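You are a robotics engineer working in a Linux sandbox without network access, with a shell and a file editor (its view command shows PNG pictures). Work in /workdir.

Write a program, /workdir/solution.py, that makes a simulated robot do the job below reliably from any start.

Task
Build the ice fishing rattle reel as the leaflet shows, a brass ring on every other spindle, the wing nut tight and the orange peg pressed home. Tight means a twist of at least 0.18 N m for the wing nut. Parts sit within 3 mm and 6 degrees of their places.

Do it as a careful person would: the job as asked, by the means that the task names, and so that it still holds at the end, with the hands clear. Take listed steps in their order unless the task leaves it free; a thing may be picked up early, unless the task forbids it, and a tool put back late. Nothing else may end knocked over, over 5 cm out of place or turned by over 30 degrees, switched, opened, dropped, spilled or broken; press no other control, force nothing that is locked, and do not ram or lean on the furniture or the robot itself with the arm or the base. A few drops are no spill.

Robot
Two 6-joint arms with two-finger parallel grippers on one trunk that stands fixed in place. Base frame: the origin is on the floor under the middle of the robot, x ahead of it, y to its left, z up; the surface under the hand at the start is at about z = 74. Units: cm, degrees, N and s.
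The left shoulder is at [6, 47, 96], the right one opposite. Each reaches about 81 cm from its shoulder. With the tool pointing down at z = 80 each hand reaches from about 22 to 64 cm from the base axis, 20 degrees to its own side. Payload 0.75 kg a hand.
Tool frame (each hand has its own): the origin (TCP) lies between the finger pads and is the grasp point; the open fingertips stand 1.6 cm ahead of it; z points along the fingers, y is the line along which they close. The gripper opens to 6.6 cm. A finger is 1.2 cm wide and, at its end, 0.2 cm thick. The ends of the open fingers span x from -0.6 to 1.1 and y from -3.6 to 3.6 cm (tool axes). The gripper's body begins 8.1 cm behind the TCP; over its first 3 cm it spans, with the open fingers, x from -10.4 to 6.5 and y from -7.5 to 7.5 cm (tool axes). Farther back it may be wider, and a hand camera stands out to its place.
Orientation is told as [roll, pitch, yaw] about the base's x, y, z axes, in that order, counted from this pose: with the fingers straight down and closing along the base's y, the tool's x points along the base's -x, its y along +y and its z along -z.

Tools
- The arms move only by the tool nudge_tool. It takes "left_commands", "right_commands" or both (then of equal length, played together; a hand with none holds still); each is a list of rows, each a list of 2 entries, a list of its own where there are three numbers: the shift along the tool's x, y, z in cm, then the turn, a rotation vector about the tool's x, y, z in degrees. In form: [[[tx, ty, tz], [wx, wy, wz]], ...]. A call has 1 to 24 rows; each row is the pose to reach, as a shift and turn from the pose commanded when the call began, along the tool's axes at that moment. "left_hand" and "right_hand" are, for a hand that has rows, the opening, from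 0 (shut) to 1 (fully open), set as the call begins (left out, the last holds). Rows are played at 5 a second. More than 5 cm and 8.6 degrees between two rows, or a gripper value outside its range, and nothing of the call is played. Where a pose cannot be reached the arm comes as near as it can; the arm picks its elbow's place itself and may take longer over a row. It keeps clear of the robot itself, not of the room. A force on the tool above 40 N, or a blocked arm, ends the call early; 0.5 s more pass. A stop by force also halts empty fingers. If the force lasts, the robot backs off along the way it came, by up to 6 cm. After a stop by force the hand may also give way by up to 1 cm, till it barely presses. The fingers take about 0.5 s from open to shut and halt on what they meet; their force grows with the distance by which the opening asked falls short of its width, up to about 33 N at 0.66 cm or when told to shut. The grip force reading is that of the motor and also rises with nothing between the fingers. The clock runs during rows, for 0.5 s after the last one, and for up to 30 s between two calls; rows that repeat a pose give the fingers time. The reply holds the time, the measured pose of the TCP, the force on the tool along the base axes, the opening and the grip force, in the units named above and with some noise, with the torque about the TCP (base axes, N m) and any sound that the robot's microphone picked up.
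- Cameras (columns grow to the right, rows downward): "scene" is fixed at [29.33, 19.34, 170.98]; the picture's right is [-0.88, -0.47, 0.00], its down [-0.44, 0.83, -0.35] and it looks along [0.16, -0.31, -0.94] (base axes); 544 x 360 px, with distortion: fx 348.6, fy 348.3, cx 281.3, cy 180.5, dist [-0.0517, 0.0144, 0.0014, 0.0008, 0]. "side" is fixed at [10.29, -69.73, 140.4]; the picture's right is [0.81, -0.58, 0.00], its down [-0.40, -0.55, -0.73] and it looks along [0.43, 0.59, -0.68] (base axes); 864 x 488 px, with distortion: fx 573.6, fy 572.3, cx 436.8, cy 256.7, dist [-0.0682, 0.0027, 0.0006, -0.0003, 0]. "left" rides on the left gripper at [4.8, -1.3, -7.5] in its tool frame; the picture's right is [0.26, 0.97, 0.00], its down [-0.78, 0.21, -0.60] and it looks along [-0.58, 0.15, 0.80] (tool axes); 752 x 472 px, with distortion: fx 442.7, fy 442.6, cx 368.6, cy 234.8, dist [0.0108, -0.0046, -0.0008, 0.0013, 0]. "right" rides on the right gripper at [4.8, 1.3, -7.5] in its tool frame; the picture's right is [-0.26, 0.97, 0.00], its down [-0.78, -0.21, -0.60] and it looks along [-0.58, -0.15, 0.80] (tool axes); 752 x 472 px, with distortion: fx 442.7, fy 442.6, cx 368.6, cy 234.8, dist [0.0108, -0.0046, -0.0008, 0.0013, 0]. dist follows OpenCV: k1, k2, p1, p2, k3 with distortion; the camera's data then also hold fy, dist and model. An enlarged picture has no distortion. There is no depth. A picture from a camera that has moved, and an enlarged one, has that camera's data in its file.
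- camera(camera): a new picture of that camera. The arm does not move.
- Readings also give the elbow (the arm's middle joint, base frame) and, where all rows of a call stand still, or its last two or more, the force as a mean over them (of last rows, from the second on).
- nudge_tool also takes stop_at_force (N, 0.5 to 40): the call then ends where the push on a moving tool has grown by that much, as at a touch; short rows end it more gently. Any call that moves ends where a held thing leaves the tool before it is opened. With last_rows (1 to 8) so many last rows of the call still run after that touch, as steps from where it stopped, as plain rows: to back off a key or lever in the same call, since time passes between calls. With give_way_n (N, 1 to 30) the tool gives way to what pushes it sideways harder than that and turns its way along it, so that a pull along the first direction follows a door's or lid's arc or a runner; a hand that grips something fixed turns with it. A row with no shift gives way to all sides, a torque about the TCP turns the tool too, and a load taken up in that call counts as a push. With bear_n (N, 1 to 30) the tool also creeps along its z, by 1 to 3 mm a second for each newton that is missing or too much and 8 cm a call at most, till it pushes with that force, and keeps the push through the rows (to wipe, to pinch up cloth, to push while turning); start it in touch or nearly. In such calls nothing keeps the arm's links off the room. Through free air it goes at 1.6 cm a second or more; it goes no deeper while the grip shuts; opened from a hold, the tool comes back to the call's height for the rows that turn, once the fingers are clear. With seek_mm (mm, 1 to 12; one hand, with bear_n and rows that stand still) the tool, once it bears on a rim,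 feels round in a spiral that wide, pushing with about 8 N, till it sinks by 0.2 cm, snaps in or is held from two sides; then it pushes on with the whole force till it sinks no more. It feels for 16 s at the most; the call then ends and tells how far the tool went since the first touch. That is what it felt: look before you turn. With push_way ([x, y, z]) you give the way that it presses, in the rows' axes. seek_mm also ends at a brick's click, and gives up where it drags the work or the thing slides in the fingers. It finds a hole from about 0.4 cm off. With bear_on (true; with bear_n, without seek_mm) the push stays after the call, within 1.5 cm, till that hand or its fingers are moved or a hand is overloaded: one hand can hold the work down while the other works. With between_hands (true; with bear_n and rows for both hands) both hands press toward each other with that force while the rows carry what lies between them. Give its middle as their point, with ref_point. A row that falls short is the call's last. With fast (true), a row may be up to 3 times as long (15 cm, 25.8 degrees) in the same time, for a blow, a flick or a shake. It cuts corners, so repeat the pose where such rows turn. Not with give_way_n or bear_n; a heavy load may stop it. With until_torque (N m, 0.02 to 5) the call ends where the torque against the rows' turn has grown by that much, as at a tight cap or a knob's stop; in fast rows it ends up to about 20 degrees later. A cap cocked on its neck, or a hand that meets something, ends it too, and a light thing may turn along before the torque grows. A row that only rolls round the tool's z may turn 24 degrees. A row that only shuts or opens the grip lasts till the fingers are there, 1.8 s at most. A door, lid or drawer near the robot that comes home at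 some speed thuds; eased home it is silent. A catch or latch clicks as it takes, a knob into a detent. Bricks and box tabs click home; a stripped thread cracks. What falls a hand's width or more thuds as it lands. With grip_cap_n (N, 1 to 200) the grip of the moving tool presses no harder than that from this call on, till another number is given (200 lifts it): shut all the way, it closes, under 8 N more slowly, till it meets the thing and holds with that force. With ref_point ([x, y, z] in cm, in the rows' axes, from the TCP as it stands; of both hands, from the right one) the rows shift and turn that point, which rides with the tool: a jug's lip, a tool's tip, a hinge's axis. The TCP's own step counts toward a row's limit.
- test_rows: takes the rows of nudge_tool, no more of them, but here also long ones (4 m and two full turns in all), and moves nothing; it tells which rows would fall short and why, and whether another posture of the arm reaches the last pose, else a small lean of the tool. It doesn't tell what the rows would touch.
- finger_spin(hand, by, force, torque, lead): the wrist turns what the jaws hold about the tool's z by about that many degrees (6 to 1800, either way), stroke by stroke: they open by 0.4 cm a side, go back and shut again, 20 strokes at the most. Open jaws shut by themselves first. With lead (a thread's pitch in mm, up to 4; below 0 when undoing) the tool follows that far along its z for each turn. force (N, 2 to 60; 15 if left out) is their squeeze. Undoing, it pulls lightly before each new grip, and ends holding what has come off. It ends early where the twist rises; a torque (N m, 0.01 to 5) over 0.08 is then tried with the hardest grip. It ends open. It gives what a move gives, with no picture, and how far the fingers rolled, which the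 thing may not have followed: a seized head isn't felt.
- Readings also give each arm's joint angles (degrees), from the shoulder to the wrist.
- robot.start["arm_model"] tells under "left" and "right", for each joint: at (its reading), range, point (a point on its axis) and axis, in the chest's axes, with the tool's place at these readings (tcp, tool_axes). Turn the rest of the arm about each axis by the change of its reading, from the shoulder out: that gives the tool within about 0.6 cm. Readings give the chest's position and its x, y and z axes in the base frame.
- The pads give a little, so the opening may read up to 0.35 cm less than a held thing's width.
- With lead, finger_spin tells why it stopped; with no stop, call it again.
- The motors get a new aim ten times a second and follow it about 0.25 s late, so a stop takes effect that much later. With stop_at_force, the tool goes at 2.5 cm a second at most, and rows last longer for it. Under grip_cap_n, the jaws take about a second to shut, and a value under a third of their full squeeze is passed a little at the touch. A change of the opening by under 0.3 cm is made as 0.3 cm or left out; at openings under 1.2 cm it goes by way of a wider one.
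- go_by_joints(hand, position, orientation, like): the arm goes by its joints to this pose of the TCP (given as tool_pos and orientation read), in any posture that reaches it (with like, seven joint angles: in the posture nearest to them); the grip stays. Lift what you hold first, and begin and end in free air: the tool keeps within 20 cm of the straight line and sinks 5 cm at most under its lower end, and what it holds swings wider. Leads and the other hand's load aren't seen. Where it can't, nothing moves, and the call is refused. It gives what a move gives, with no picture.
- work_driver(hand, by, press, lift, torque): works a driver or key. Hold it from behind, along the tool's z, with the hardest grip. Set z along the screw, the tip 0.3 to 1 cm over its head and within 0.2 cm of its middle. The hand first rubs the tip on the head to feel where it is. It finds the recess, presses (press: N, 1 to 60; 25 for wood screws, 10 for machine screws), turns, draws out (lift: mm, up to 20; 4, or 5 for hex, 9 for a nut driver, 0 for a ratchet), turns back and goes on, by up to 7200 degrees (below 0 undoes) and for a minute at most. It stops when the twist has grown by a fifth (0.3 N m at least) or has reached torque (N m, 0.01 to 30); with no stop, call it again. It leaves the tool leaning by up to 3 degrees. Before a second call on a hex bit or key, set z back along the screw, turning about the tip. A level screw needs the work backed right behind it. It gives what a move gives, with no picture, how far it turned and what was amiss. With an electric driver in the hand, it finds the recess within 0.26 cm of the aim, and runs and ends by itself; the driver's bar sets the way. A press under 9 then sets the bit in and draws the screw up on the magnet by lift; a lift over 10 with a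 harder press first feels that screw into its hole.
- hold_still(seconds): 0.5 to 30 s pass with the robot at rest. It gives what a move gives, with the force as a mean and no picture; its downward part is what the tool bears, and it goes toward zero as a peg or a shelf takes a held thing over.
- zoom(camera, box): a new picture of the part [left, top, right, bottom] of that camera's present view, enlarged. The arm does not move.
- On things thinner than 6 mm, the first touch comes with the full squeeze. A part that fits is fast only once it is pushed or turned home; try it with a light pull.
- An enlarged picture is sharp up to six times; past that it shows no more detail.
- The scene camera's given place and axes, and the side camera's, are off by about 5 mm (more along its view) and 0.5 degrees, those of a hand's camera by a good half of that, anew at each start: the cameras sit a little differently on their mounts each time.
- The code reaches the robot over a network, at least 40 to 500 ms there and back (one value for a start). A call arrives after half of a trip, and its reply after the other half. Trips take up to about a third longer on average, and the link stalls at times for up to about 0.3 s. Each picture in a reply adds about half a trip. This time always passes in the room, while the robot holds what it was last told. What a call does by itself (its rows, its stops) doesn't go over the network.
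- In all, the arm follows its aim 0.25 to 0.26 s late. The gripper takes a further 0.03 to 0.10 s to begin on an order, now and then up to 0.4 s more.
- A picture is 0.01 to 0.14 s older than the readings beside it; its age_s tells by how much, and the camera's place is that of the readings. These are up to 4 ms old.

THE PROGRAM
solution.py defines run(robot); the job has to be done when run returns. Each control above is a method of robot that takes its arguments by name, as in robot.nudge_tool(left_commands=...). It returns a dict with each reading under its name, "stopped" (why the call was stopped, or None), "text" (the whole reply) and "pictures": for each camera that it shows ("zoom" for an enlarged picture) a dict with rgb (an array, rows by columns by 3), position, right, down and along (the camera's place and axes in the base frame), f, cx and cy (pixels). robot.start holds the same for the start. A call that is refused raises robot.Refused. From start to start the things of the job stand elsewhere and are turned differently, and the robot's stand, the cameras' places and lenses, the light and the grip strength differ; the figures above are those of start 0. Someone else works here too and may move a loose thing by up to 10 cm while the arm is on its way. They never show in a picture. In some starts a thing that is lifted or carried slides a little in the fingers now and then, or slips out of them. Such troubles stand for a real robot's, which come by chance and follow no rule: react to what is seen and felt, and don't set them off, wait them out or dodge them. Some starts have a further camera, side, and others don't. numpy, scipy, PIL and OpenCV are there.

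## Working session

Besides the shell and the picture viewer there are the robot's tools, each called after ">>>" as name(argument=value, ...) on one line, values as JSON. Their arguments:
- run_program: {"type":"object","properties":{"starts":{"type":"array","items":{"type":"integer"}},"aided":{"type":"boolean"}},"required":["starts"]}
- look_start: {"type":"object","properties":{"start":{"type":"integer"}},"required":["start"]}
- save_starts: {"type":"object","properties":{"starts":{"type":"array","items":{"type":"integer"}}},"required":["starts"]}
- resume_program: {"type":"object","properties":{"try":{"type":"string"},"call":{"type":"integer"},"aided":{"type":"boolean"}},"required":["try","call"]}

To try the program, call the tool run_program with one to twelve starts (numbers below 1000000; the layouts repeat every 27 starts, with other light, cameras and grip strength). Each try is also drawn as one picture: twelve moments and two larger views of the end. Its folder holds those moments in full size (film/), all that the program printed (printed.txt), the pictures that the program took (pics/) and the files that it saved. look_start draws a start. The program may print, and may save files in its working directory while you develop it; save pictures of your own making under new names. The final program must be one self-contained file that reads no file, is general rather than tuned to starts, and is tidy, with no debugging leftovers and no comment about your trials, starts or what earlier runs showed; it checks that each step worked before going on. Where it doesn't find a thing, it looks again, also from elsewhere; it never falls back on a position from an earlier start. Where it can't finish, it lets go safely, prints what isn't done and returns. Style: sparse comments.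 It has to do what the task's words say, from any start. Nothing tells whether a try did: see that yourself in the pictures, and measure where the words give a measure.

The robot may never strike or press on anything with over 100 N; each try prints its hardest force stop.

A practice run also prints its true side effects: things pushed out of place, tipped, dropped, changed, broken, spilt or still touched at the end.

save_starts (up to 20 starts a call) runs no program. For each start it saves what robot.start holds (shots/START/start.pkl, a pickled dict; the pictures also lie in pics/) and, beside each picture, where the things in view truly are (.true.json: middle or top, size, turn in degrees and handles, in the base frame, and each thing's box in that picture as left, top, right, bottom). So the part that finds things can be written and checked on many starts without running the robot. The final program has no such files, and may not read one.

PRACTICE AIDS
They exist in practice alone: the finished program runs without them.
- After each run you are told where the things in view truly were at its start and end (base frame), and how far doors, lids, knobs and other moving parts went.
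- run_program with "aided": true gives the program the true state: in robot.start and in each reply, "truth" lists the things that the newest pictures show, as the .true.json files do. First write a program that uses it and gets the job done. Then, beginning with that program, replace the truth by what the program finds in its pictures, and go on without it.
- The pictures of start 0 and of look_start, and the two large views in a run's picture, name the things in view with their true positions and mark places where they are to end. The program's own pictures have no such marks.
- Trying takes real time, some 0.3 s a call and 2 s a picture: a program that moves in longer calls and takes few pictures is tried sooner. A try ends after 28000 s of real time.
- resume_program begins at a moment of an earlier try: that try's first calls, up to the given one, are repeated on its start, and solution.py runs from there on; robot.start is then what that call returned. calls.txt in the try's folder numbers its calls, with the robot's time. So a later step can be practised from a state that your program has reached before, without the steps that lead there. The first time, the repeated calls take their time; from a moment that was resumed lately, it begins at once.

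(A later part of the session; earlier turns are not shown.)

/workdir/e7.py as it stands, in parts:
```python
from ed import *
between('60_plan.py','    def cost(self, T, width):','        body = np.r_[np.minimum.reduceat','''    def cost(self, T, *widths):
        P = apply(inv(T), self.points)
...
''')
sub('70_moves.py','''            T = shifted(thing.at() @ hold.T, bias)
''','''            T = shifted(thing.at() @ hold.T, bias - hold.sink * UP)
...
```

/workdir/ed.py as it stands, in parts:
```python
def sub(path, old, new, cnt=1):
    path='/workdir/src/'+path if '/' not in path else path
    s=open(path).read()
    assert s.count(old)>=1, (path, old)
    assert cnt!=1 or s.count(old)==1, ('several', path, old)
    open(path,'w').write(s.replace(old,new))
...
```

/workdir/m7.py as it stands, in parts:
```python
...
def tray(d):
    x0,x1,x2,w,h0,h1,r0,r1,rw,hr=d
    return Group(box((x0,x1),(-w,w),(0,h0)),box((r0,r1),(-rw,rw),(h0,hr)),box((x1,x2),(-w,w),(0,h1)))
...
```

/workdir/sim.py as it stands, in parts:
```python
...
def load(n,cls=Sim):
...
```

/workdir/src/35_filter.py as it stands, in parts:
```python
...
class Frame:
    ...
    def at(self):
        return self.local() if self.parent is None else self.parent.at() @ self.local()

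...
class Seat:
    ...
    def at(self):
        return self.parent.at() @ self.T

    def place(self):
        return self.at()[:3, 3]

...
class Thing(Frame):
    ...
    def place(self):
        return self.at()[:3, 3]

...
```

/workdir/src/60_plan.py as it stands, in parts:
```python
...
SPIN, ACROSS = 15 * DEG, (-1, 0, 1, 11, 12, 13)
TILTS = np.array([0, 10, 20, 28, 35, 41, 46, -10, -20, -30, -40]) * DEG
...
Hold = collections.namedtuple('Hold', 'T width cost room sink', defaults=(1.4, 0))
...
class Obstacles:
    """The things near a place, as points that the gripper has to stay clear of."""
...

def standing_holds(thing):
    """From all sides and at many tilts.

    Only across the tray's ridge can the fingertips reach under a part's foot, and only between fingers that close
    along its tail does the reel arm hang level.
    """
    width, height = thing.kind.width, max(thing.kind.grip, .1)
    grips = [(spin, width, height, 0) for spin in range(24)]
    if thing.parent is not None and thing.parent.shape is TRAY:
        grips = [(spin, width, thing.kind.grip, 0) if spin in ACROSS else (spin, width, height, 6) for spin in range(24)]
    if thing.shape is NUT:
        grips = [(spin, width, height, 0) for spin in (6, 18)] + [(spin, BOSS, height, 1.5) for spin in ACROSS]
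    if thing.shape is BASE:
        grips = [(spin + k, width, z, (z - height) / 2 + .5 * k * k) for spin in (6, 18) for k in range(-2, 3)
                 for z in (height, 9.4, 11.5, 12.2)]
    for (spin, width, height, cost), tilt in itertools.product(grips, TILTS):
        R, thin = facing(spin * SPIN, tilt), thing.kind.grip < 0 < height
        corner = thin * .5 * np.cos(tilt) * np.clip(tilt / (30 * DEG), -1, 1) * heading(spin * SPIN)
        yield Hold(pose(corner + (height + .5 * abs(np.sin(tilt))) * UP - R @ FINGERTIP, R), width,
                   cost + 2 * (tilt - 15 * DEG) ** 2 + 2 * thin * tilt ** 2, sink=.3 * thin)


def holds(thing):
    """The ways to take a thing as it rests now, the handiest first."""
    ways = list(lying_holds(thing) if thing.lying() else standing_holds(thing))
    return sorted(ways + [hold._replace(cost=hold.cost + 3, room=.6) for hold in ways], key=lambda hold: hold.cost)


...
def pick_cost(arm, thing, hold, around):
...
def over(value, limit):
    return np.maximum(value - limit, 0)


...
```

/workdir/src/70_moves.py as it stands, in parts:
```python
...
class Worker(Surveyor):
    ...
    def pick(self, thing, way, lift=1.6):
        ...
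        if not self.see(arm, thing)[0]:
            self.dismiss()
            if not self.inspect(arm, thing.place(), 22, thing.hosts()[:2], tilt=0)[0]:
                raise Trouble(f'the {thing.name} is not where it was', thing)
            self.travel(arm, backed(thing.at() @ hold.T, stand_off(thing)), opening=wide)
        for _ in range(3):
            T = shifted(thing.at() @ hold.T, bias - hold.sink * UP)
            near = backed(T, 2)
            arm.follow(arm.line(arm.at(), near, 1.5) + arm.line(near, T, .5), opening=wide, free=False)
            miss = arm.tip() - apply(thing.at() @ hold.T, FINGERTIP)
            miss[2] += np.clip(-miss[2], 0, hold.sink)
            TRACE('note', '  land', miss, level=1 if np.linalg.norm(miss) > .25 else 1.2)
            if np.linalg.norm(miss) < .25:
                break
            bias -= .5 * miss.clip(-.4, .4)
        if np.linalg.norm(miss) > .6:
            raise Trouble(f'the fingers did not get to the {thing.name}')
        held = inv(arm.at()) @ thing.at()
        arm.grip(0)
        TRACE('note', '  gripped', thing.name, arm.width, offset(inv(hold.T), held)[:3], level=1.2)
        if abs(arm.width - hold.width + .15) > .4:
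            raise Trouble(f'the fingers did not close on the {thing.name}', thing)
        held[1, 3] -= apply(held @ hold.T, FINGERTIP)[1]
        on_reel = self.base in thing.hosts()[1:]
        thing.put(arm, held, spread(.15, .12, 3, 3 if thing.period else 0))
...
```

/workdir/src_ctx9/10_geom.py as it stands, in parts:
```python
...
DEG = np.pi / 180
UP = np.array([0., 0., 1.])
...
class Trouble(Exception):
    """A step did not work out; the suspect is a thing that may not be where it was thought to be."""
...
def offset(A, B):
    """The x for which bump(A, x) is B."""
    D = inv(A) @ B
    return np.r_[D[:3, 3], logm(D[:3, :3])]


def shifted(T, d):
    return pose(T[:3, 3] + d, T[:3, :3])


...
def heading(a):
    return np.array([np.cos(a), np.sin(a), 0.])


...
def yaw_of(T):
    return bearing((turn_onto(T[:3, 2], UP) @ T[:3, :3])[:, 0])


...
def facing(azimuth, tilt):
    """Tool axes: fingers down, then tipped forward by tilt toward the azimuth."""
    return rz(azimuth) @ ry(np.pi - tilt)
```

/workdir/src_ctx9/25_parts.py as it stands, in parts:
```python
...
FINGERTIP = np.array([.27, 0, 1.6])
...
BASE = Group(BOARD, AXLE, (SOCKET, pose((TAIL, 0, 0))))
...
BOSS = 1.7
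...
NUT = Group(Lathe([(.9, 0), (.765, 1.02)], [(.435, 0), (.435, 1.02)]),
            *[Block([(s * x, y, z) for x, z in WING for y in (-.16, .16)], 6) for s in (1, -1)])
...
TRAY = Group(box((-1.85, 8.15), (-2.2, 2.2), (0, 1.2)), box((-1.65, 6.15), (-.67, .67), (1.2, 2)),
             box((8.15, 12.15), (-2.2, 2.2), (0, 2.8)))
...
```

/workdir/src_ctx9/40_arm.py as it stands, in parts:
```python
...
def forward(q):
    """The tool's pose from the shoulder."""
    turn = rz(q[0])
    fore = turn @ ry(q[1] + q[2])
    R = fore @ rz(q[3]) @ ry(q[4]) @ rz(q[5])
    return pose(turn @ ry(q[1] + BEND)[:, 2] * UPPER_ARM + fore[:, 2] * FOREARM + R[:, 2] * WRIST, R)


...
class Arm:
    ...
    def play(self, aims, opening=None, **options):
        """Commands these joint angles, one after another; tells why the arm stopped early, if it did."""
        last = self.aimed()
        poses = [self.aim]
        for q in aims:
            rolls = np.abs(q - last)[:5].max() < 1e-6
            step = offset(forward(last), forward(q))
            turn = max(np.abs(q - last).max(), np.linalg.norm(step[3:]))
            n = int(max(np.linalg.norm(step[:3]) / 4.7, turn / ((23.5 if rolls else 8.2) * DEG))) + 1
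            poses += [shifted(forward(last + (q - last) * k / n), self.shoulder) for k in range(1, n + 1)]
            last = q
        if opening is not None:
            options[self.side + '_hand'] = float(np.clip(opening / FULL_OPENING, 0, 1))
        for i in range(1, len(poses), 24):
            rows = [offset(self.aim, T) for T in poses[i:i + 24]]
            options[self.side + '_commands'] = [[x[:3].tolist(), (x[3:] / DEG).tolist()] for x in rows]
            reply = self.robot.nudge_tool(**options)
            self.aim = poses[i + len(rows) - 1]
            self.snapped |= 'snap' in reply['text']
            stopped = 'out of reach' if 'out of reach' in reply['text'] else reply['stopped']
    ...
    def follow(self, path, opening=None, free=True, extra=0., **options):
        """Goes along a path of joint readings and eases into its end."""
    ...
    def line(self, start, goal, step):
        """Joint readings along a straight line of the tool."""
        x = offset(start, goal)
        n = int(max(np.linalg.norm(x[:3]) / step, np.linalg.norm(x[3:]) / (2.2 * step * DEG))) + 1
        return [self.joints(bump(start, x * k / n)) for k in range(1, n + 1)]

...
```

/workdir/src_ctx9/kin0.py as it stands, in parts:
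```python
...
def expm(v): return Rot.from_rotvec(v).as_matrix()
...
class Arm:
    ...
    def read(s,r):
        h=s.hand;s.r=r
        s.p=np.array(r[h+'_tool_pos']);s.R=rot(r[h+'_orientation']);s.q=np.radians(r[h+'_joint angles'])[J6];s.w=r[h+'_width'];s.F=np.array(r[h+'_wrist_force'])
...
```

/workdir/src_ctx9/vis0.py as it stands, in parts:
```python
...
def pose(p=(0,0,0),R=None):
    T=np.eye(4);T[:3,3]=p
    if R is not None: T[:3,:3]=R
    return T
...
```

```bash
cd /workdir && cat dev.py | head -120; for s in 304 316 318; do echo == $s; ls runs/051_start$s | head -40 | tr '\n' ' '; done
```

```text
# ---- dev hooks
import pickle, time, os, sys, json, glob
np.set_printoptions(precision=2, suppress=True, linewidth=200)
LOG = {'move': [], 'seen': [], 'n': 0, 'verbose': 1.2, 'save': 1}
def draw(pic, shape, T, im=None, cover=None, col=(0, 255, 255)):
    im = pic.rgb.copy() if im is None else im
    P, D = pic.outline(shape, T, cover or Group())
    for u, v in np.round(pic.pixel(apply(T, P))).astype(int): im[v:v + 2, u:u + 2] = col
    return im
def TRACE(kind, *a, **k):
    if kind == 'move':
        arm, q0, path, aim, way, free, stopped = a
        LOG['move'].append(dict(side=arm.side, t=arm.reply['t'], q0=q0, goal=path[-1], n=len(path), aim=aim, way=way, free=free, q=arm.q, trim=arm.trim.copy()))
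        if LOG['verbose'] > 1.5: print('   move', arm.side, arm.reply['t'], len(path), 'short', (path[-1] - arm.q) / DEG, 'miss', apply(arm.at(path[-1]), FINGERTIP) - apply(arm.at(), FINGERTIP))
    elif kind == 'sight':
        thing, pic, camera, cover, ok, found, shape = a
        cands = LOG.get('cands', [])
        share, odd, miss, parts = next((c[1:] for c in cands if found and c[0] is found[1]), (0, 0, np.zeros(6), (0, 0, 0)))
        T = found[1] if ok else inv(camera.at()) @ thing.at()
        arm = camera.parent if isinstance(camera.parent, Arm) else getattr(camera.parent, 'parent', None) if isinstance(camera, Frame) else None
        hand = isinstance(arm, Arm)
        if hand and not hasattr(pic, 'n'):
            LOG['n'] += 1; pic.n = LOG['n']; pic.im = pic.rgb.copy()
        if not ok or share < .65 or odd > 12: LOG['odd'] = True
        if LOG['verbose'] and thing.name != 'fingers' and sys._getframe(2).f_code.co_name != ('rummage' if not ok else '') and (not ok or share < .62 or odd > 15 or LOG['verbose'] > 1.2): print(f'  [{getattr(pic, "n", "-")}] {"seen" if ok else "MISS"} {thing.name} share {share:.2f}' + (f' ({parts[0]:.2f} {parts[1]}/{parts[2]})' if parts and parts[0] > share else '') + f' odd {odd:.1f}', *([miss[:3], miss[3:] / DEG] if ok else []))
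        if LOG['save'] and hand:
            draw(pic, shape, T, pic.im, cover, (0, 255, 255) if ok else (255, 0, 0))
            cv2.putText(pic.im, str(pic.n), (5, 22), 0, .7, (255, 255, 0), 2)
            cv2.imwrite(f'{LOG.get("dir", ".")}/see{pic.n:03d}.jpg', pic.im[..., ::-1], [cv2.IMWRITE_JPEG_QUALITY, 85])
        if ok and hand:
            LOG['seen'].append(dict(n=pic.n, side=arm.side, q=arm.q, name=thing.name, slot=thing.slots[0], T=T, info=found[2], held=thing.parent is arm, mount=arm.mount, miss=miss, share=share, odd=odd, parts=parts))
    elif kind == 'share': LOG['share'] = a
    elif kind == 'cand':
        LOG['cands'] = LOG.get('cands', [])[-12:] + [(a[2], a[4], a[5], a[6], LOG.get('share'))]
        if LOG['verbose'] > 2: print('     cand', a[0].name, a[4:], a[2][:3, 3])
    elif kind == 'planned':
        t, p = a
        LOG['plan'] = f'{t.name} ({t.place()[0]:.0f},{t.place()[1]:.0f}) ' + (f'{p.arm.side[0]} tilt {np.arccos(-p.hold.T[2, 2]) / DEG * np.sign(-p.hold.T[2, 0] or 1):.0f} w {p.hold.width:.1f}+{p.hold.room} hc {p.hold.cost:.1f} drop {p.drop} cost {p.cost:.1f}' if p.arm else 'NONE')
        if LOG['verbose'] > 1.3: print('PLAN', LOG['plan'])
    elif kind == 'check':
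        if LOG['save']:
            b = a[0]; n = b.robot.n
            open(f'ck_{n}.pkl', 'wb').write(freeze((n, LOG['n'], b)))
            print(f'== call {n} t {LOG.get("t", 0):.0f} pic {LOG["n"]}', a[1].__name__, *[s.name for s in b.open_slots()[:a[1].__name__ == 'mount']])
    elif kind == 'crash':
        import traceback
        if not isinstance(a[0], Trouble): print('CRASH', traceback.format_exc()[-900:])
    elif kind == 'views':
        b = a[0]; LOG['leads'] = []
        if LOG['save']:
            firsts = [m.first for m in b.arms]
            for m in b.arms: m.first = None
            open(f'views{LOG["n"] + 1:03d}.pkl', 'wb').write(freeze(a))
            for m, f in zip(b.arms, firsts): m.first = f
    elif kind == 'leads':
        LOG['leads'] = [(l.share, l.T) for l in a[1]]
        if LOG['verbose'] > 1.2:
            for l in a[1]: print('      lead %.2f %.0f' % l[:2], apply(l.T, a[0].shape.skin.mean(0)), round(lean(l.T) / DEG))
    elif kind == 'deduced':
        views, part = a; found = sorted(LOG.pop('leads', []), key=lambda l: -l[0])
        mid = lambda T: apply(T, part.shape.skin.mean(0))
        found = found[:1] + [l for l in found if np.linalg.norm(mid(l[1]) - mid(found[0][1])) > 1.5][:1]
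        LOG['n'] += 1
        print(f'  [{LOG["n"]}]', 'nothing' if part.lost() else 'FOUND' + ' lying' * bool(part.lying()) + ' lean %.0f' % (lean(part.at() @ inv(part.lie)) / DEG), part.name, *[f'{s:.2f} {mid(T)} {lean(T) / DEG:.0f}' for s, T in found])
        if LOG['save']:
            ims = []
            for pic, camera, cover, mask in views:
                im = pic.rgb.copy(); im[mask > 0] = im[mask > 0] * .75
                for (s, T), col in list(zip(found, [(255, 0, 0) if part.lost() else (0, 255, 0), (255, 0, 255)]))[::-1]: draw(pic, part.shape, inv(camera) @ T, im, cover, col)
                ims.append(im)
            im = np.hstack(ims); cv2.putText(im, str(LOG['n']), (5, 22), 0, .7, (255, 255, 0), 2)
            cv2.imwrite(f'{LOG.get("dir", ".")}/hunt{LOG["n"]:03d}.jpg', im[..., ::-1], [cv2.IMWRITE_JPEG_QUALITY, 85])
    elif kind == 'keep': LOG['kept'] = LOG['plan']
    elif kind == 'kept': LOG['plan'] = LOG.pop('kept', None)
    elif kind == 'reply':
        r = a[0].reply; heard = [l.strip() for l in r['text'].split('\n') if 'heard' in l or 'short' in l]
        LOG['t'] = r['t']
        if heard or (r['stopped'] and 'torque grew' not in r['stopped']): print('   t', r['t'], *heard, (r['stopped'] or '')[:110])
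    elif kind == 'stock':
        LOG['stock'] = LOG.get('stock', 0) + 1
        if LOG['save']:
            draw_all(*a[:3], f'over{LOG["stock"]}.jpg'); v = a[1]
            pickle.dump(dict(png=cv2.imencode('.png', v.rgb)[1], T=v.T, f=v.f, centre=v.centre), open(f'over{LOG["stock"]}.pkl', 'wb'))
        print('STOCK lost:', [t.name for t in a[0].things if t.lost()], 'located', [(t.name, t.place()) for t in a[3]])
    elif kind == 'note' and LOG['verbose'] >= k.get('level', 0):
        print(*a)
def truth(n):
    names = {}
    for f in glob.glob(f'/workdir/shots/{n}/pics/*.true.json'):
        for t in json.load(open(f))['things']: names[(t['name'], tuple(t['centre']))] = t
    return list(names.values())
def draw_all(b, pic, cam, name):
    im = pic.rgb.copy(); back = inv(cam.at())
    for t in b.things:
        if not t.lost():
            P, D = pic.outline(t.shape, back @ t.at(), Group())
            for u, v in np.round(pic.pixel(apply(back @ t.at(), P))).astype(int): im[v, u] = (0, 255, 255)
            if t.parent is None: cv2.putText(im, t.name, tuple((pic.pixel(apply(back, t.place())) + 12).astype(int).tolist()), 0, .7, (255, 255, 0), 2)
    for u, v in np.round(pic.pixel(apply(back @ b.leaflet.at(), LEAFLET.points))).astype(int):
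        if u >= 0 and v >= 0: im[v:v + 3, u:u + 3] = (255, 0, 255)
    if name: cv2.imwrite(name, im[..., ::-1])
    return im
class Counting:
    def __init__(s, robot, n=0): s.r, s.start, s.Refused, s.n = robot, robot.start, robot.Refused, n
    def __getattr__(s, name):
        f = getattr(s.r, name)
        def g(**k):
            s.n += 1
            return f(**k)
        return g
import io
def freeze(obj):
    class P(pickle.Pickler):
        def persistent_id(s, o):
            if isinstance(o, (Counting, Fake)): return ('robot', 0)
            if isinstance(o, type) and globals().get(o.__name__) is o: return ('g', o.__name__)
            if isinstance(o, Kind) and o.name in KINDS: return ('kind', o.name)
            if isinstance(o, Picture): return ('pic', cv2.imencode('.png', o.rgb)[1].tobytes(), o.f, o.centre, o.dist, o.T)
            if isinstance(o, (Lathe, Block, Group)):
                for k, v in globals().items():
== 304
LOG.pkl calls.txt film film.png hunt022.jpg log.txt over1.jpg over1.pkl over2.jpg over2.pkl over3.jpg over3.pkl over4.jpg over4.pkl pics pre008.pkl pre010.pkl pre011.pkl pre015.pkl pre016.pkl pre017.pkl pre018.pkl printed.txt see001.jpg see002.jpg see003.jpg see004.jpg see005.jpg see006.jpg see007.jpg see008.jpg see009.jpg see010.jpg see011.jpg see012.jpg see013.jpg see014.jpg see015.jpg see016.jpg see017.jpg == 316
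LOG.pkl calls.txt film film.png hunt028.jpg hunt039.jpg log.txt over1.jpg over1.pkl over10.jpg over10.pkl over11.jpg over11.pkl over12.jpg over12.pkl over13.jpg over13.pkl over14.jpg over14.pkl over15.jpg over15.pkl over16.jpg over16.pkl over2.jpg over2.pkl over3.jpg over3.pkl over4.jpg over4.pkl over5.jpg over5.pkl over6.jpg over6.pkl over7.jpg over7.pkl over8.jpg over8.pkl over9.jpg over9.pkl pics == 318
LOG.pkl calls.txt film film.png log.txt over1.jpg over1.pkl over2.jpg over2.pkl over3.jpg over3.pkl pics pre003.pkl pre021.pkl printed.txt see001.jpg see002.jpg see003.jpg see004.jpg see005.jpg see006.jpg see007.jpg see008.jpg see009.jpg see010.jpg see011.jpg see012.jpg see013.jpg see014.jpg see015.jpg see016.jpg see017.jpg see018.jpg see019.jpg see020.jpg see021.jpg see022.jpg see023.jpg see024.jpg see025.jpg 
```

```bash
cd /workdir && cut -c1-170 runs/051_start304/log.txt | head -70
```

```text
STOCK lost: [] located []
  land [ 0.02 -0.13 -0.09]
  gripped washer 2.63 [-0.13 -0.02  0.39]
  [8] MISS washer share 0.65 odd 0.1
TRUE was tray tilt 10 2.63 True [-0.02 -0.02  0.49] [-0. -0.]
SHIFT washer (26,-9) r tilt 10 w 2.6+1.4 hc 0.0 drop 0 cost 0.0 to [ 45.36 -34.  ] standing
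  [10] MISS collar share 0.22 odd 2.0
  [10] MISS collar share 0.16 odd 2.9
  [11] MISS tray share 0.15 odd 5.0
  [11] MISS tray share 0.07 odd 4.3
  [11] MISS collar share 0.42 odd 3.3
  [11] MISS collar share 0.38 odd 20.4
TRUE fail the collar is not where it was tilt 10 6.59
  [-] MISS tray share 0.35 odd 3.0
  [-] seen tray share 0.61 odd 0.0 [ 0.   -0.   -0.02] [0.01 0.   0.02]
STOCK lost: [] located []
  land [-0.27 -0.17  0.  ]
  land [0.03 0.08 0.  ]
  gripped washer 2.63 [-0.    0.08  0.16]
TRUE was bench tilt 0 2.63 True [0.03 0.03 0.1 ] [-0.  0.]
SHIFT washer (45,-34) r tilt -0 w 2.6+1.4 hc 0.0 drop 0 cost 0.0 to [ 47.36 -34.  ] standing
  [15] MISS collar share 0.29 odd 4.7
  [15] MISS collar share 0.07 odd 12.2
  [16] MISS collar share 0.15 odd 10.7
  [16] MISS collar share 0.15 odd 11.8
TRUE fail the collar is not where it was tilt 35 6.59
STOCK lost: [] located []
  [17] MISS collar share 0.10 odd 9.1
  [17] MISS collar share 0.11 odd 8.3
  [18] MISS collar share 0.12 odd 2.6
  [18] MISS collar share 0.09 odd 3.0
STOCK lost: ['collar'] located []
  [22] FOUND lean 53 collar 0.56 [ 26.29 -13.57  74.98] 53 0.24 [18.93 -1.83 74.63] 45
  land [-0.15  0.12  0.  ]
  gripped washer 2.66 [-0.19  0.04  0.07]
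TRUE was bench tilt 28 2.66 True [-0.21 -0.01  0.05] [-0.  0.]
SHIFT washer (48,-34) r tilt 28 w 2.7+1.4 hc 0.0 drop 0 cost 0.5 to [ 47.36 -34.  ] standing
   t 245.7 right hand out of reach, approached as far as the arm can: row 2 (row 2: joint 6 at its end (1 is at the shoulder); short by 1.3 cm and 1.0 degrees) 
CRASH ne 1555, in pick
    self.travel(arm, view, opening=FULL_OPENING if thing.name in ('disc', 'reel arm') else wide)
    ~~~~~~~~~~~^^^^^^^^^^^^^^^^^^^^^^^^^^^^^^^^^^^^^^^^^^^^^^^^^^^^^^^^^^^^^^^^^^^^^^^^^^^^^^^^^
  File "solution.py", line 1484, in travel
    arm.follow(arm.line(here, up, 2.5) + swing + arm.line(above, goal, 2.5), opening)
    ~~~~~~~~~~^^^^^^^^^^^^^^^^^^^^^^^^^^^^^^^^^^^^^^^^^^^^^^^^^^^^^^^^^^^^^^^^^^^^^^^
  File "solution.py", line 840, in follow
    stopped = self.play(aims[-1:] * 2)
  File "solution.py", line 801, in play
    reply = self.robot.nudge_tool(**options)
  File "solution.py", line 2548, in g
    return f(**k)
           ~~~~~~~~~~~~^^
Refused: row 1 steps farther than a row can; nothing moved
```

```bash
cd /workdir && cat mont.py; python mont.py v/a.jpg 3 0.6 runs/051_start304/see007.jpg runs/051_start304/see008.jpg runs/051_start304/see009.jpg runs/051_start304/see010.jpg runs/051_start304/see011.jpg runs/051_start304/see015.jpg; cut -c1-170 runs/051_start316/log.txt | head -50; grep -n "TRUE" runs/051_start318/log.txt | cut -c1-150
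```

```text
import sys
from PIL import Image
def mont(files,out,cols=2,scale=1.0):
    ims=[Image.open(f).convert('RGB') if isinstance(f,str) else Image.fromarray(f) for f in files]
    ims=[i.resize((int(i.width*scale),int(i.height*scale)),Image.LANCZOS) for i in ims]
    w=max(i.width for i in ims);h=max(i.height for i in ims)
    rows=(len(ims)+cols-1)//cols
    M=Image.new('RGB',(w*cols,h*rows))
    for k,i in enumerate(ims): M.paste(i,((k%cols)*w,(k//cols)*h))
    M.save(out)
if __name__=='__main__':
    mont(sys.argv[4:],sys.argv[1],int(sys.argv[2]),float(sys.argv[3]))
STOCK lost: [] located []
  [5] seen reel arm share 0.82 odd 16.1 [ 1.6  -2.42  1.43] [-6.34 -3.58  4.78]
  land [-0.04 -0.18 -0.17]
  gripped washer 2.62 [-0.18  0.02  0.47]
TRUE was tray tilt 0 2.62 True [-0.04  0.05  0.52] [1. 1.]
SHIFT washer (27,-12) r tilt -1 w 2.6+1.4 hc 0.0 drop 0 cost 0.0 to [ 36.45 -18.  ] standing
  [10] MISS collar share 0.32 odd 14.7
  [10] MISS collar share 0.10 odd 6.8
  [11] MISS tray share 0.18 odd 5.0
  [11] MISS tray share 0.08 odd 14.7
  [11] MISS collar share 0.33 odd 12.9
  [11] MISS collar share 0.11 odd 6.4
TRUE fail the collar is not where it was tilt 20 6.6
  [-] MISS tray share 0.25 odd 11.3
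STOCK lost: [] located []
  [12] MISS tray share 0.16 odd 4.4
  [12] MISS tray share 0.13 odd 11.3
  [13] MISS tray share 0.18 odd 5.7
  [13] MISS tray share 0.10 odd 13.1
STOCK lost: ['tray', 'collar'] located []
STOCK lost: ['tray', 'collar'] located []
STOCK lost: ['tray', 'collar'] located []
STOCK lost: ['tray', 'collar'] located []
STOCK lost: ['tray', 'collar'] located []
STOCK lost: ['tray', 'collar'] located []
STOCK lost: [] located [('tray', array([ 26.18, -12.43,  74.  ]))]
  land [-0.12  0.3   0.  ]
  land [0.03 0.09 0.  ]
  gripped washer 0.0 [ 0.09 -0.03  0.13]
TRUE fail the fingers did not close on the washer tilt 35 0.0
  [-] MISS tray share 0.45 odd 0.0
  [-] MISS washer share 0.00 odd 0.0
STOCK lost: [] located []
  [17] MISS washer share 0.00 odd 0.0
  [17] MISS washer share 0.00 odd 0.0
  [18] MISS washer share 0.08 odd 11.4
  [18] MISS washer share 0.00 odd 0.0
STOCK lost: [] located [('washer', array([ 35.5 , -23.13,  74.  ]))]
  [20] MISS collar share 0.13 odd 0.2
  [20] MISS collar share 0.10 odd 1.1
  [21] MISS collar share 0.13 odd 13.3
  [21] MISS collar share 0.16 odd 14.0
TRUE fail the collar is not where it was tilt 28 6.6
  [-] MISS tray share 0.44 odd 0.3
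STOCK lost: [] located []
  [23] MISS collar share 0.00 odd 0.0
  [23] MISS collar share 0.00 odd 0.0
  [24] MISS collar share 0.16 odd 5.5
  [24] MISS collar share 0.17 odd 5.7
STOCK lost: ['collar'] located []
6:TRUE was tray tilt 35 2.69 True [0.16 0.28 0.48] [0. 0.]
10:TRUE col tray tilt 20 2.07 True [ 0.02 -0.17  0.16] [-0. -0.]
14:TRUE fail the fingers did not close on the washer tilt 35 0.0
19:TRUE col bench tilt 28 2.02 True [ 0.08 -0.27  0.13] [0. 0.]
23:TRUE was bench tilt 41 2.58 True [ 0.04 -0.2   0.04] [-0. -1.]
30:TRUE fail the fingers did not close on the collar tilt 41 0.0
37:TRUE was bench tilt 28 2.58 True [-0.19 -0.19  0.12] [-0.  0.]
41:TRUE col bench tilt 20 2.04 True [ 0.3  -0.16  0.15] [0. 0.]
45:TRUE was bench tilt 35 2.6 True [ 0.06 -0.22  0.1 ] [0. 0.]
49:TRUE col bench tilt 10 2.02 True [ 0.   -0.2   0.17] [-0.  0.]
53:TRUE was bench tilt 10 2.66 True [-0.13 -0.21  0.16] [ 0. -0.]
58:TRUE col bench tilt 41 2.07 True [ 0.09 -0.02  0.09] [0. 0.]
63:TRUE was bench tilt 28 2.6 True [-0.12  0.03  0.11] [-0.  0.]
67:TRUE col bench tilt 28 2.02 True [0.3  0.01 0.13] [ 0. -0.]
```

View /workdir/v/a.jpg

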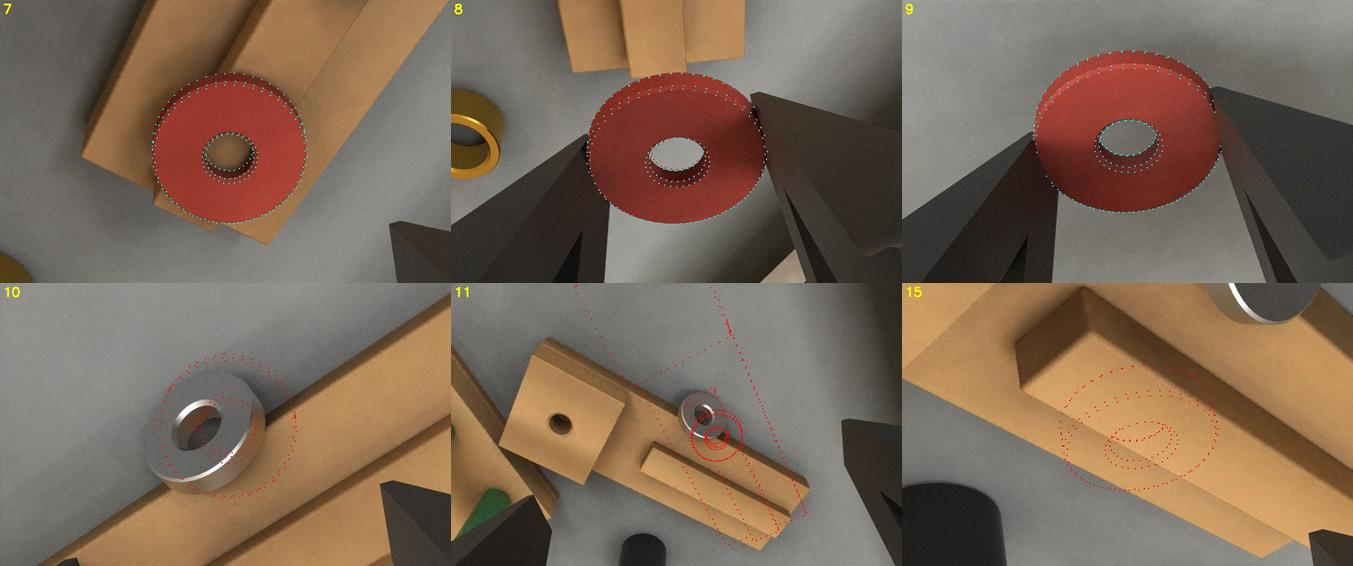

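```bash
cd /workdir && cat sim.py; cat lib.py; cat v/ns.txt; cat ed.py
```

```text
from c1 import *
LOG['save']=0;LOG['verbose']=0
class Sim(Builder):
    def pick(s,t,way): s.tried.append((t,way.arm,(t.at()@way.hold.T)[:3,:3]));s.busy=way.arm;t.put(way.arm,inv(way.hold.T),np.zeros(6));way.arm.load=t;s.costs.append(f'{t.name[:3]}{way.arm.side[0].upper()}{way.cost:.0f}'+('b' if way.hold.width==BOSS else '')+('n' if way.hold.room<1 else '')+('s' if way.hold.cost-3*(way.hold.room<1)>3.9 else ''))
    def set_down(s,arm,goal,lie): arm.load.put(None,goal,np.zeros(6),lie);arm.load=None;s.costs[-1]+='*'
    def carry_reel(s,site,way): s.pick(s.base,way);s.set_down(way.arm,site,STANDING)
    def release(s,arm,parent,T,doubt,lie=STANDING): arm.load.put(parent,T,doubt,lie);arm.load=None;arm.snapped=True
    def inspect(s,*a,**k): return [True]*12
    def enter(s,*a): pass
    start_nut=press=slide_down=post=dismiss=use=enter
    def confirm(s,*a): return 0
    def screw_down(s): s.tight=True
    def audit(s): s.audited=True
    def survey(s):
        s.costs.append('TROUBLE');s.surveyed=True
        if s.costs.count('TROUBLE')>2: raise KeyError
    def verify(s,t): return True
def load(n,cls=Sim):
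    b=cls(Fake(pickle.load(open(f'shots/{n%27}/start.pkl','rb'))))
    if not os.path.exists(f'over/p{n}.pkl'):
        pic=ld(n);b.scene.put(None,pic.T,spread(.5,1,.5,.5));cam=Seat(b.scene,np.eye(4))
        b.leaflet,b.edge=Seat(b.scene,inv(pic.T)@find_leaflet(pic)),find_edge(pic)
        for a in b.arms: a.q=a.joints(pose([26,52*a.sign,102],facing(0,0)))
        b.locate_lost(pic,cam,b.things)
        pickle.dump((b.leaflet.at(),b.edge,[(t.base,t.lying()) for t in b.things]),open(f'over/p{n}.pkl','wb'))
    L,b.edge,Ts=pickle.load(open(f'over/p{n}.pkl','rb'));b.leaflet=Seat(b.scene,inv(b.scene.at())@L)
    for t,(T,ly) in zip(b.things,Ts): t.put(t.parent,T,np.zeros(6),t.kind.lies[0] if ly else STANDING)
    return b
if __name__=="__main__":
  for n in [int(a) for a in sys.argv[1:]]:
    b=load(n);b.costs=[];t0=time.time();print(n%27,end=' ')
    b.surveyed=b.calibrated=True
    try: b.work()
    except KeyError as e: b.costs.append('TROUBLE')
    print('    ',np.round(reaches(b,b.base.place())),*b.costs,'t %.0f'%(time.time()-t0),flush=True)
import glob,os,pickle,sys
sys.path.insert(0,'/workdir')
for _f in sorted(glob.glob('/workdir/src/[0-9]*.py'))+['/workdir/dev.py']: exec(compile(open(_f).read(),_f,'exec'))
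from mont import mont
LOG['dir']='/workdir/v/see';os.makedirs(LOG['dir'],exist_ok=True)
def rect(pic,T,xr,yr,z=0,S=40,grid=1,plane='xy',gamma=1):
    a,b=np.meshgrid(np.arange(xr[0],xr[1],1/S),np.arange(yr[1],yr[0],-1/S))
    P=np.stack([a,b,a*0+z] if plane=='xy' else [a,a*0+z,b] if plane=='xz' else [a*0+z,a,b],-1)
    im=sample(pic.rgb,pic.pixel(apply(T,P)));im=(255*(im/255.)**gamma).astype('u1')
    for x in np.arange(np.ceil(xr[0]/grid)*grid,xr[1],grid):
        for y in np.arange(np.ceil(yr[0]/grid)*grid,yr[1],grid):
            cv2.circle(im,(int(round((x-xr[0])*S)),int(round((yr[1]-y)*S))),3 if abs(x)+abs(y)<1e-6 else 1,(0,255,255) if abs(x*y)>1e-6 else (255,0,255),-1)
    return im
def mkpic(s):
    T=s['T'];return Picture(dict(rgb=s['rgb'],f=s['f'][0],fy=s['f'][1],cx=s['centre'][0],cy=s['centre'][1],position=T[:3,3],right=T[:3,0],down=T[:3,1],along=T[:3,2]))
27 28 29 30 31 32 33 34 35 36 37 38 282 283 284 285 286 287 288 289 290 291 292 293 294 295
def sub(path, old, new, cnt=1):
    path='/workdir/src/'+path if '/' not in path else path
    s=open(path).read()
    assert s.count(old)>=1, (path, old)
    assert cnt!=1 or s.count(old)==1, ('several', path, old)
    open(path,'w').write(s.replace(old,new))
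def between(path, a, b, new):
    path='/workdir/src/'+path if '/' not in path else path
    s=open(path).read()
    assert s.count(a)==1, (path,a,s.count(a))
    i=s.index(a); j=s.index(b,i+1) if b else len(s)
    open(path,'w').write(s[:i]+new+s[j:])
```

```bash
cd /workdir && ls over/p*.pkl | tr '\n' ' '; cat > g1.py <<'EOF'
from sim import *
for n in [int(a) for a in open('v/ns.txt').read().split()]:
    b=load(n)
    row=[]
    for name in ('washer','collar'):
        t=b.parts[name][0]
        around=Obstacles(b,t.place(),[t])
        ws=[(pick_cost(a,t,h,around),a.side[0],np.arccos(-h.T[2,2])/DEG,h.sink) for h in holds(t) if not h.sink and h.room>1 for a in b.arms]
        c=min(ws)
        row.append(f'{name[:3]} {t.place()[:2].round(0)} {c[0]:.1f} {c[1]} t{c[2]:.0f}')
    print(n%27, 'yaw %.0f'%(yaw_of(b.tray.at())/DEG), *row, flush=True)
EOF
python g1.py
```

```text
over/p27.pkl over/p28.pkl over/p282.pkl over/p283.pkl over/p284.pkl over/p285.pkl over/p286.pkl over/p287.pkl over/p288.pkl over/p289.pkl over/p29.pkl over/p290.pkl over/p291.pkl over/p292.pkl over/p293.pkl over/p294.pkl over/p295.pkl over/p30.pkl over/p31.pkl over/p32.pkl over/p33.pkl over/p34.pkl over/p35.pkl over/p36.pkl over/p37.pkl over/p38.pkl 0 yaw -90 was [ 37. -15.] 1.4 r t0 col [ 37. -19.] 1.4 r t10
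1 yaw -90 was [ 26. -11.] 4.6 r t30 col [ 26. -15.] 5.8 r t28
2 yaw -83 was [ 34. -21.] 1.4 r t0 col [ 35. -25.] 1.4 r t10
3 yaw -100 was [ 27. -13.] 1.8 l t28 col [ 26. -17.] 2.6 r t20
4 yaw -108 was [30. -4.] 1.2 l t10 col [28. -8.] 1.2 l t20
5 yaw -102 was [39. -9.] 1.3 r t10 col [ 38. -14.] 1.3 r t10
6 yaw -66 was [ 24. -15.] 2.5 r t35 col [ 26. -19.] 1.7 r t20
7 yaw -90 was [ 26. -10.] 6.3 l t40 col [ 26. -15.] 7.3 l t40
8 yaw -94 was [30. -9.] 1.2 l t20 col [ 30. -14.] 1.3 r t10
9 yaw -90 was [ 32. -13.] 1.4 r t0 col [ 32. -18.] 1.3 r t10
10 yaw -98 was [36. -9.] 1.3 r t10 col [ 35. -14.] 1.3 r t10
11 yaw -74 was [26.  6.] 1.5 r t28 col [27.  2.] 1.4 r t20
12 yaw -98 was [ 26. -15.] 3.0 r t20 col [ 26. -19.] 4.9 r t30
13 yaw -98 was [ 36. -23.] 1.4 r t0 col [ 35. -28.] 1.4 r t10
14 yaw -70 was [ 24. -14.] 3.1 r t35 col [ 26. -18.] 2.0 r t28
15 yaw -92 was [ 32. -23.] 1.4 r t0 col [ 32. -27.] 1.4 r t0
16 yaw -103 was [ 33. -18.] 1.4 r t0 col [ 32. -23.] 1.3 r t10
17 yaw -99 was [ 31. -17.] 1.4 r t0 col [ 31. -21.] 1.3 r t10
18 yaw -66 was [29. -6.] 1.1 l t10 col [ 31. -11.] 1.2 l t20
19 yaw -96 was [ 28. -11.] 1.7 l t28 col [ 27. -15.] 2.2 r t20
20 yaw -99 was [37. -9.] 1.3 r t10 col [ 36. -13.] 1.3 r t10
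21 yaw -91 was [ 24. -22.] inf l t0 col [ 24. -27.] inf l t0
22 yaw -66 was [ 34. -25.] 1.5 r t0 col [ 36. -30.] 1.5 r t10
23 yaw -103 was [31. -4.] 1.2 l t10 col [30. -8.] 1.2 r t10
24 yaw -102 was [38. -3.] 1.2 l t20 col [37. -7.] 1.2 r t10
25 yaw -90 was [ 35. -17.] 1.4 r t10 col [ 35. -21.] 1.4 r t10
```

```bash
cd /workdir && grep -n -B6 -A2 "force\|did not get" runs/051_start316/log.txt | grep -v MISS | cut -c1-190 | head -50; grep -n "TRUE" runs/051_start316/log.txt | cut -c1-120
```

```text
70-  land [-0.25  0.14  0.  ]
71-  land [0.01 0.04 0.  ]
72-  gripped washer 2.67 [-0.02 -0.04  0.15]
73-TRUE was bench tilt 20 2.67 True [ 0.   -0.    0.06] [-0. -0.]
74-SHIFT washer (35,-18) r tilt 20 w 2.7+1.4 hc 0.0 drop 0 cost 0.3 to [ 34.45 -16.  ] standing
75-  land [ 0.53 -0.53  0.5 ]
76:   t 421.6 stopped in row 7 (right hand): the force on the tool passed its limit at 44 N (the readings are from after the
77-  land [ 0.55 -0.51  0.55]
78:   t 424.8 stopped in row 7 (right hand): the force on the tool passed its limit at 48 N (the readings are from after the
79-  land [ 0.44 -0.39  0.56]
80:TRUE fail the fingers did not get to the collar tilt 0 3.68
81-  [-] seen tray share 0.59 odd 0.0 [-0.02 -0.01 -0.  ] [ 0.03 -0.01  0.21]
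82-STOCK lost: [] located []
5:TRUE was tray tilt 0 2.62 True [-0.04  0.05  0.52] [1. 1.]
13:TRUE fail the collar is not where it was tilt 20 6.6
30:TRUE fail the fingers did not close on the washer tilt 35 0.0
43:TRUE fail the collar is not where it was tilt 28 6.6
54:TRUE was bench tilt 28 2.67 True [ 0.18 -0.19  0.05] [0. 0.]
60:TRUE fail the fingers did not close on the collar tilt 20 0.0
73:TRUE was bench tilt 20 2.67 True [ 0.   -0.    0.06] [-0. -0.]
80:TRUE fail the fingers did not get to the collar tilt 0 3.68
86:TRUE was bench tilt 20 2.6 True [-0.   -0.28  0.07] [0. 0.]
93:TRUE col bench tilt 35 2.05 True [-0.   -0.04  0.02] [-3.  1.]
97:TRUE was bench tilt 0 2.69 True [-0.02  0.05  0.1 ] [0. 0.]
101:TRUE col bench tilt 20 2.07 True [-0.   -0.03  0.07] [-0. -0.]
106:TRUE was bench tilt 35 2.67 True [-0.1   0.04  0.05] [ 0. -1.]
111:TRUE col bench tilt 41 2.05 True [ 0.05 -0.06  0.06] [-0. -0.]
```

```bash
cd /workdir && cat runs/050_*/log.txt runs/049_*/log.txt | grep "^  land" | python -c "
import sys,numpy as np,re
v=np.array([[float(x) for x in re.findall(r'-?\d+\.\d*',l)] for l in sys.stdin]);n=np.linalg.norm(v,axis=1)
print(len(v),np.percentile(n,[50,75,90,95,99]),v[n>.45])"
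cat > e1.py <<'EOF'
from ed import *
sub('40_arm.py','''            rolls = np.abs(q - last)[:5].max() < 1e-6
            step = offset(forward(last), forward(q))
            turn = max(np.abs(q - last).max(), np.linalg.norm(step[3:]))
            n = int(max(np.linalg.norm(step[:3]) / 4.7, turn / ((23.5 if rolls else 8.2) * DEG))) + 1
            poses += [shifted(forward(last + (q - last) * k / n), self.shoulder) for k in range(1, n + 1)]
            last = q
''','''            turn = (23.5 if np.abs(q - last)[:5].max() < 1e-6 else 8.2) * DEG
            for n in itertools.count(int(np.abs(q - last).max() / turn) + 1):
                between = [shifted(forward(p), self.shoulder) for p in np.linspace(last, q, n + 1)]
                steps = np.array([offset(a, b).reshape(2, 3) for a, b in zip(between, between[1:])])
                if (np.linalg.norm(steps, axis=2) < [4.7, turn]).all():
                    break
            poses += between[1:]
            last = q
''')
sub('40_arm.py','''            reply = self.robot.nudge_tool(**options)
''','''            try:
                reply = self.robot.nudge_tool(**options)
            except self.robot.Refused as refusal:
                self.aim = None
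                raise Trouble(f'the {self.side} arm did not take a move ({refusal})') from None
''')
between('60_plan.py','def standing_holds','def holds','''def standing_holds(thing):
    """From all sides and at many tilts.

    Only across the tray's ridge can the fingertips reach under a part's foot, if need be leaning to one side; only
    between fingers that close along its tail does the reel arm hang level.
    """
    width, height = thing.kind.width, max(thing.kind.grip, .1)
    grips = [(spin, 0, width, height, 0) for spin in range(24)]
    if thing.parent is not None and thing.parent.shape is TRAY:
        grips = [(spin, 0, width, height, 12) for spin in range(24) if spin not in ACROSS]
        grips += [(spin, roll, width, thing.kind.grip + over((width / 2 + .4) * abs(roll), .15), 35 * roll ** 2)
                  for spin in ACROSS for roll in np.array([0, 9, -9, 16, -16]) * DEG]
    if thing.shape is NUT:
        grips = [(spin, 0, width, height, 0) for spin in (6, 18)] + [(spin, 0, BOSS, height, 1.5) for spin in ACROSS]
    if thing.shape is BASE:
        grips = [(spin + k, 0, width, z, (z - height) / 2 + .5 * k * k) for spin in (6, 18) for k in range(-2, 3)
                 for z in (height, 9.4, 11.5, 12.2)]
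    thin = thing.kind.grip < 0 and thing.parent is None
    for (spin, roll, width, height, cost), tilt in itertools.product(grips, TILTS):
        R, ahead = facing(spin * SPIN, tilt), heading(spin * SPIN)
        corner = thin * .5 * np.cos(tilt) * np.clip(tilt / (30 * DEG), -1, 1) * ahead
        T = pose(corner + (height - .2 + .5 * abs(np.sin(tilt))) * UP - R @ FINGERTIP, R)
        yield Hold(pose(.2 * UP, expm(roll * ahead)) @ T, width, cost + 2 * (tilt - 15 * DEG) ** 2 + 6 * thin * tilt ** 2,
                   1.4 - 2 * abs(roll), .3 * thin)


''')
sub('70_moves.py','''            arm.follow(arm.line(arm.at(), near, 1.5) + arm.line(near, T, .5), opening=wide, free=False)
''','''            stopped = arm.follow(arm.line(arm.at(), near, 1.5) + arm.line(near, T, .5), opening=wide, free=False)
''')
sub('70_moves.py','''            if np.linalg.norm(miss) < .25:
                break
            bias -= .5 * miss.clip(-.4, .4)
        if np.linalg.norm(miss) > .6:
''','''            if stopped or np.linalg.norm(miss) < .25:
                break
            bias -= .5 * miss.clip(-.4, .4) * (miss[2] < .4)
        if stopped or np.linalg.norm(miss) > .6:
''')
EOF
PYTHONPATH=/workdir python e1.py; cat > g1.py <<'EOF'
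from sim import *
for n in [27+7,291,28,282,27+3]:
    b=load(n)
    row=[]
    for name in ('washer','collar'):
        t=b.parts[name][0]
        around=Obstacles(b,t.place(),[t])
        ws=sorted([(round(pick_cost(a,t,h,around),1),a.side[0],round(np.arcsin(h.T[2,0])/DEG),round(np.arcsin(h.T[2,1])/DEG),round(h.room,1)) for h in holds(t) for a in b.arms])
        print(n%27,name,t.place(),*[' '.join(map(str,w))+' |' for w in ws[:4]])
EOF
python g1.py
```

```text
327 [0.13747727 0.19065635 0.23366584 0.2768     0.37724318] [[-0.41 -0.21 -0.17]]
7 washer [ 25.51 -10.16  76.  ] 3.0 l -35 -9 1.1 | 3.0 l -28 -9 1.1 | 3.2 l -40 -9 1.1 | 3.2 r -28 9 1.1 |
7 collar [ 25.51 -14.66  76.  ] 3.5 l -40 -9 1.1 | 3.8 l -35 -9 1.1 | 4.0 r 30 9 1.1 | 4.1 l -45 -9 1.1 |
21 washer [ 24.16 -22.5   76.  ] 4.8 r -33 -16 0.8 | 4.9 r -33 16 0.8 | 4.9 r -27 16 0.8 | 5.0 r -27 -16 0.8 |
21 collar [ 24.12 -27.    76.  ] 5.6 r -33 -16 0.8 | 5.7 r -39 -16 0.8 | 5.7 r -33 16 0.8 | 5.7 r -27 16 0.8 |
1 washer [ 26.05 -10.88  76.  ] 2.8 l -35 -9 1.1 | 2.8 l -28 -9 1.1 | 3.0 l -41 0 1.4 | 3.1 l -40 -9 1.1 |
1 collar [ 26.02 -15.38  76.  ] 4.0 r -10 9 1.1 | 4.6 r 10 9 1.1 | 5.0 r 10 -9 1.1 | 5.1 r 0 9 1.1 |
12 washer [ 26.37 -14.73  76.  ] 2.7 r -20 9 1.1 | 2.8 r -10 9 1.1 | 3.0 r -28 9 1.1 | 3.0 r 20 0 1.4 |
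12 collar [ 25.78 -19.2   76.  ] 3.8 r -28 9 1.1 | 3.8 r -20 9 1.1 | 3.9 r -28 -9 1.1 | 4.0 r -35 -9 1.1 |
3 washer [ 27.21 -12.53  76.  ] 1.8 l -28 0 1.4 | 1.9 r 10 0 1.4 | 2.0 l -35 0 1.4 | 2.1 l -41 0 1.4 |
3 collar [ 26.43 -16.96  76.  ] 2.6 r 20 0 1.4 | 2.9 r -20 9 1.1 | 3.0 r 30 0 1.4 | 3.1 r -28 9 1.1 |
```

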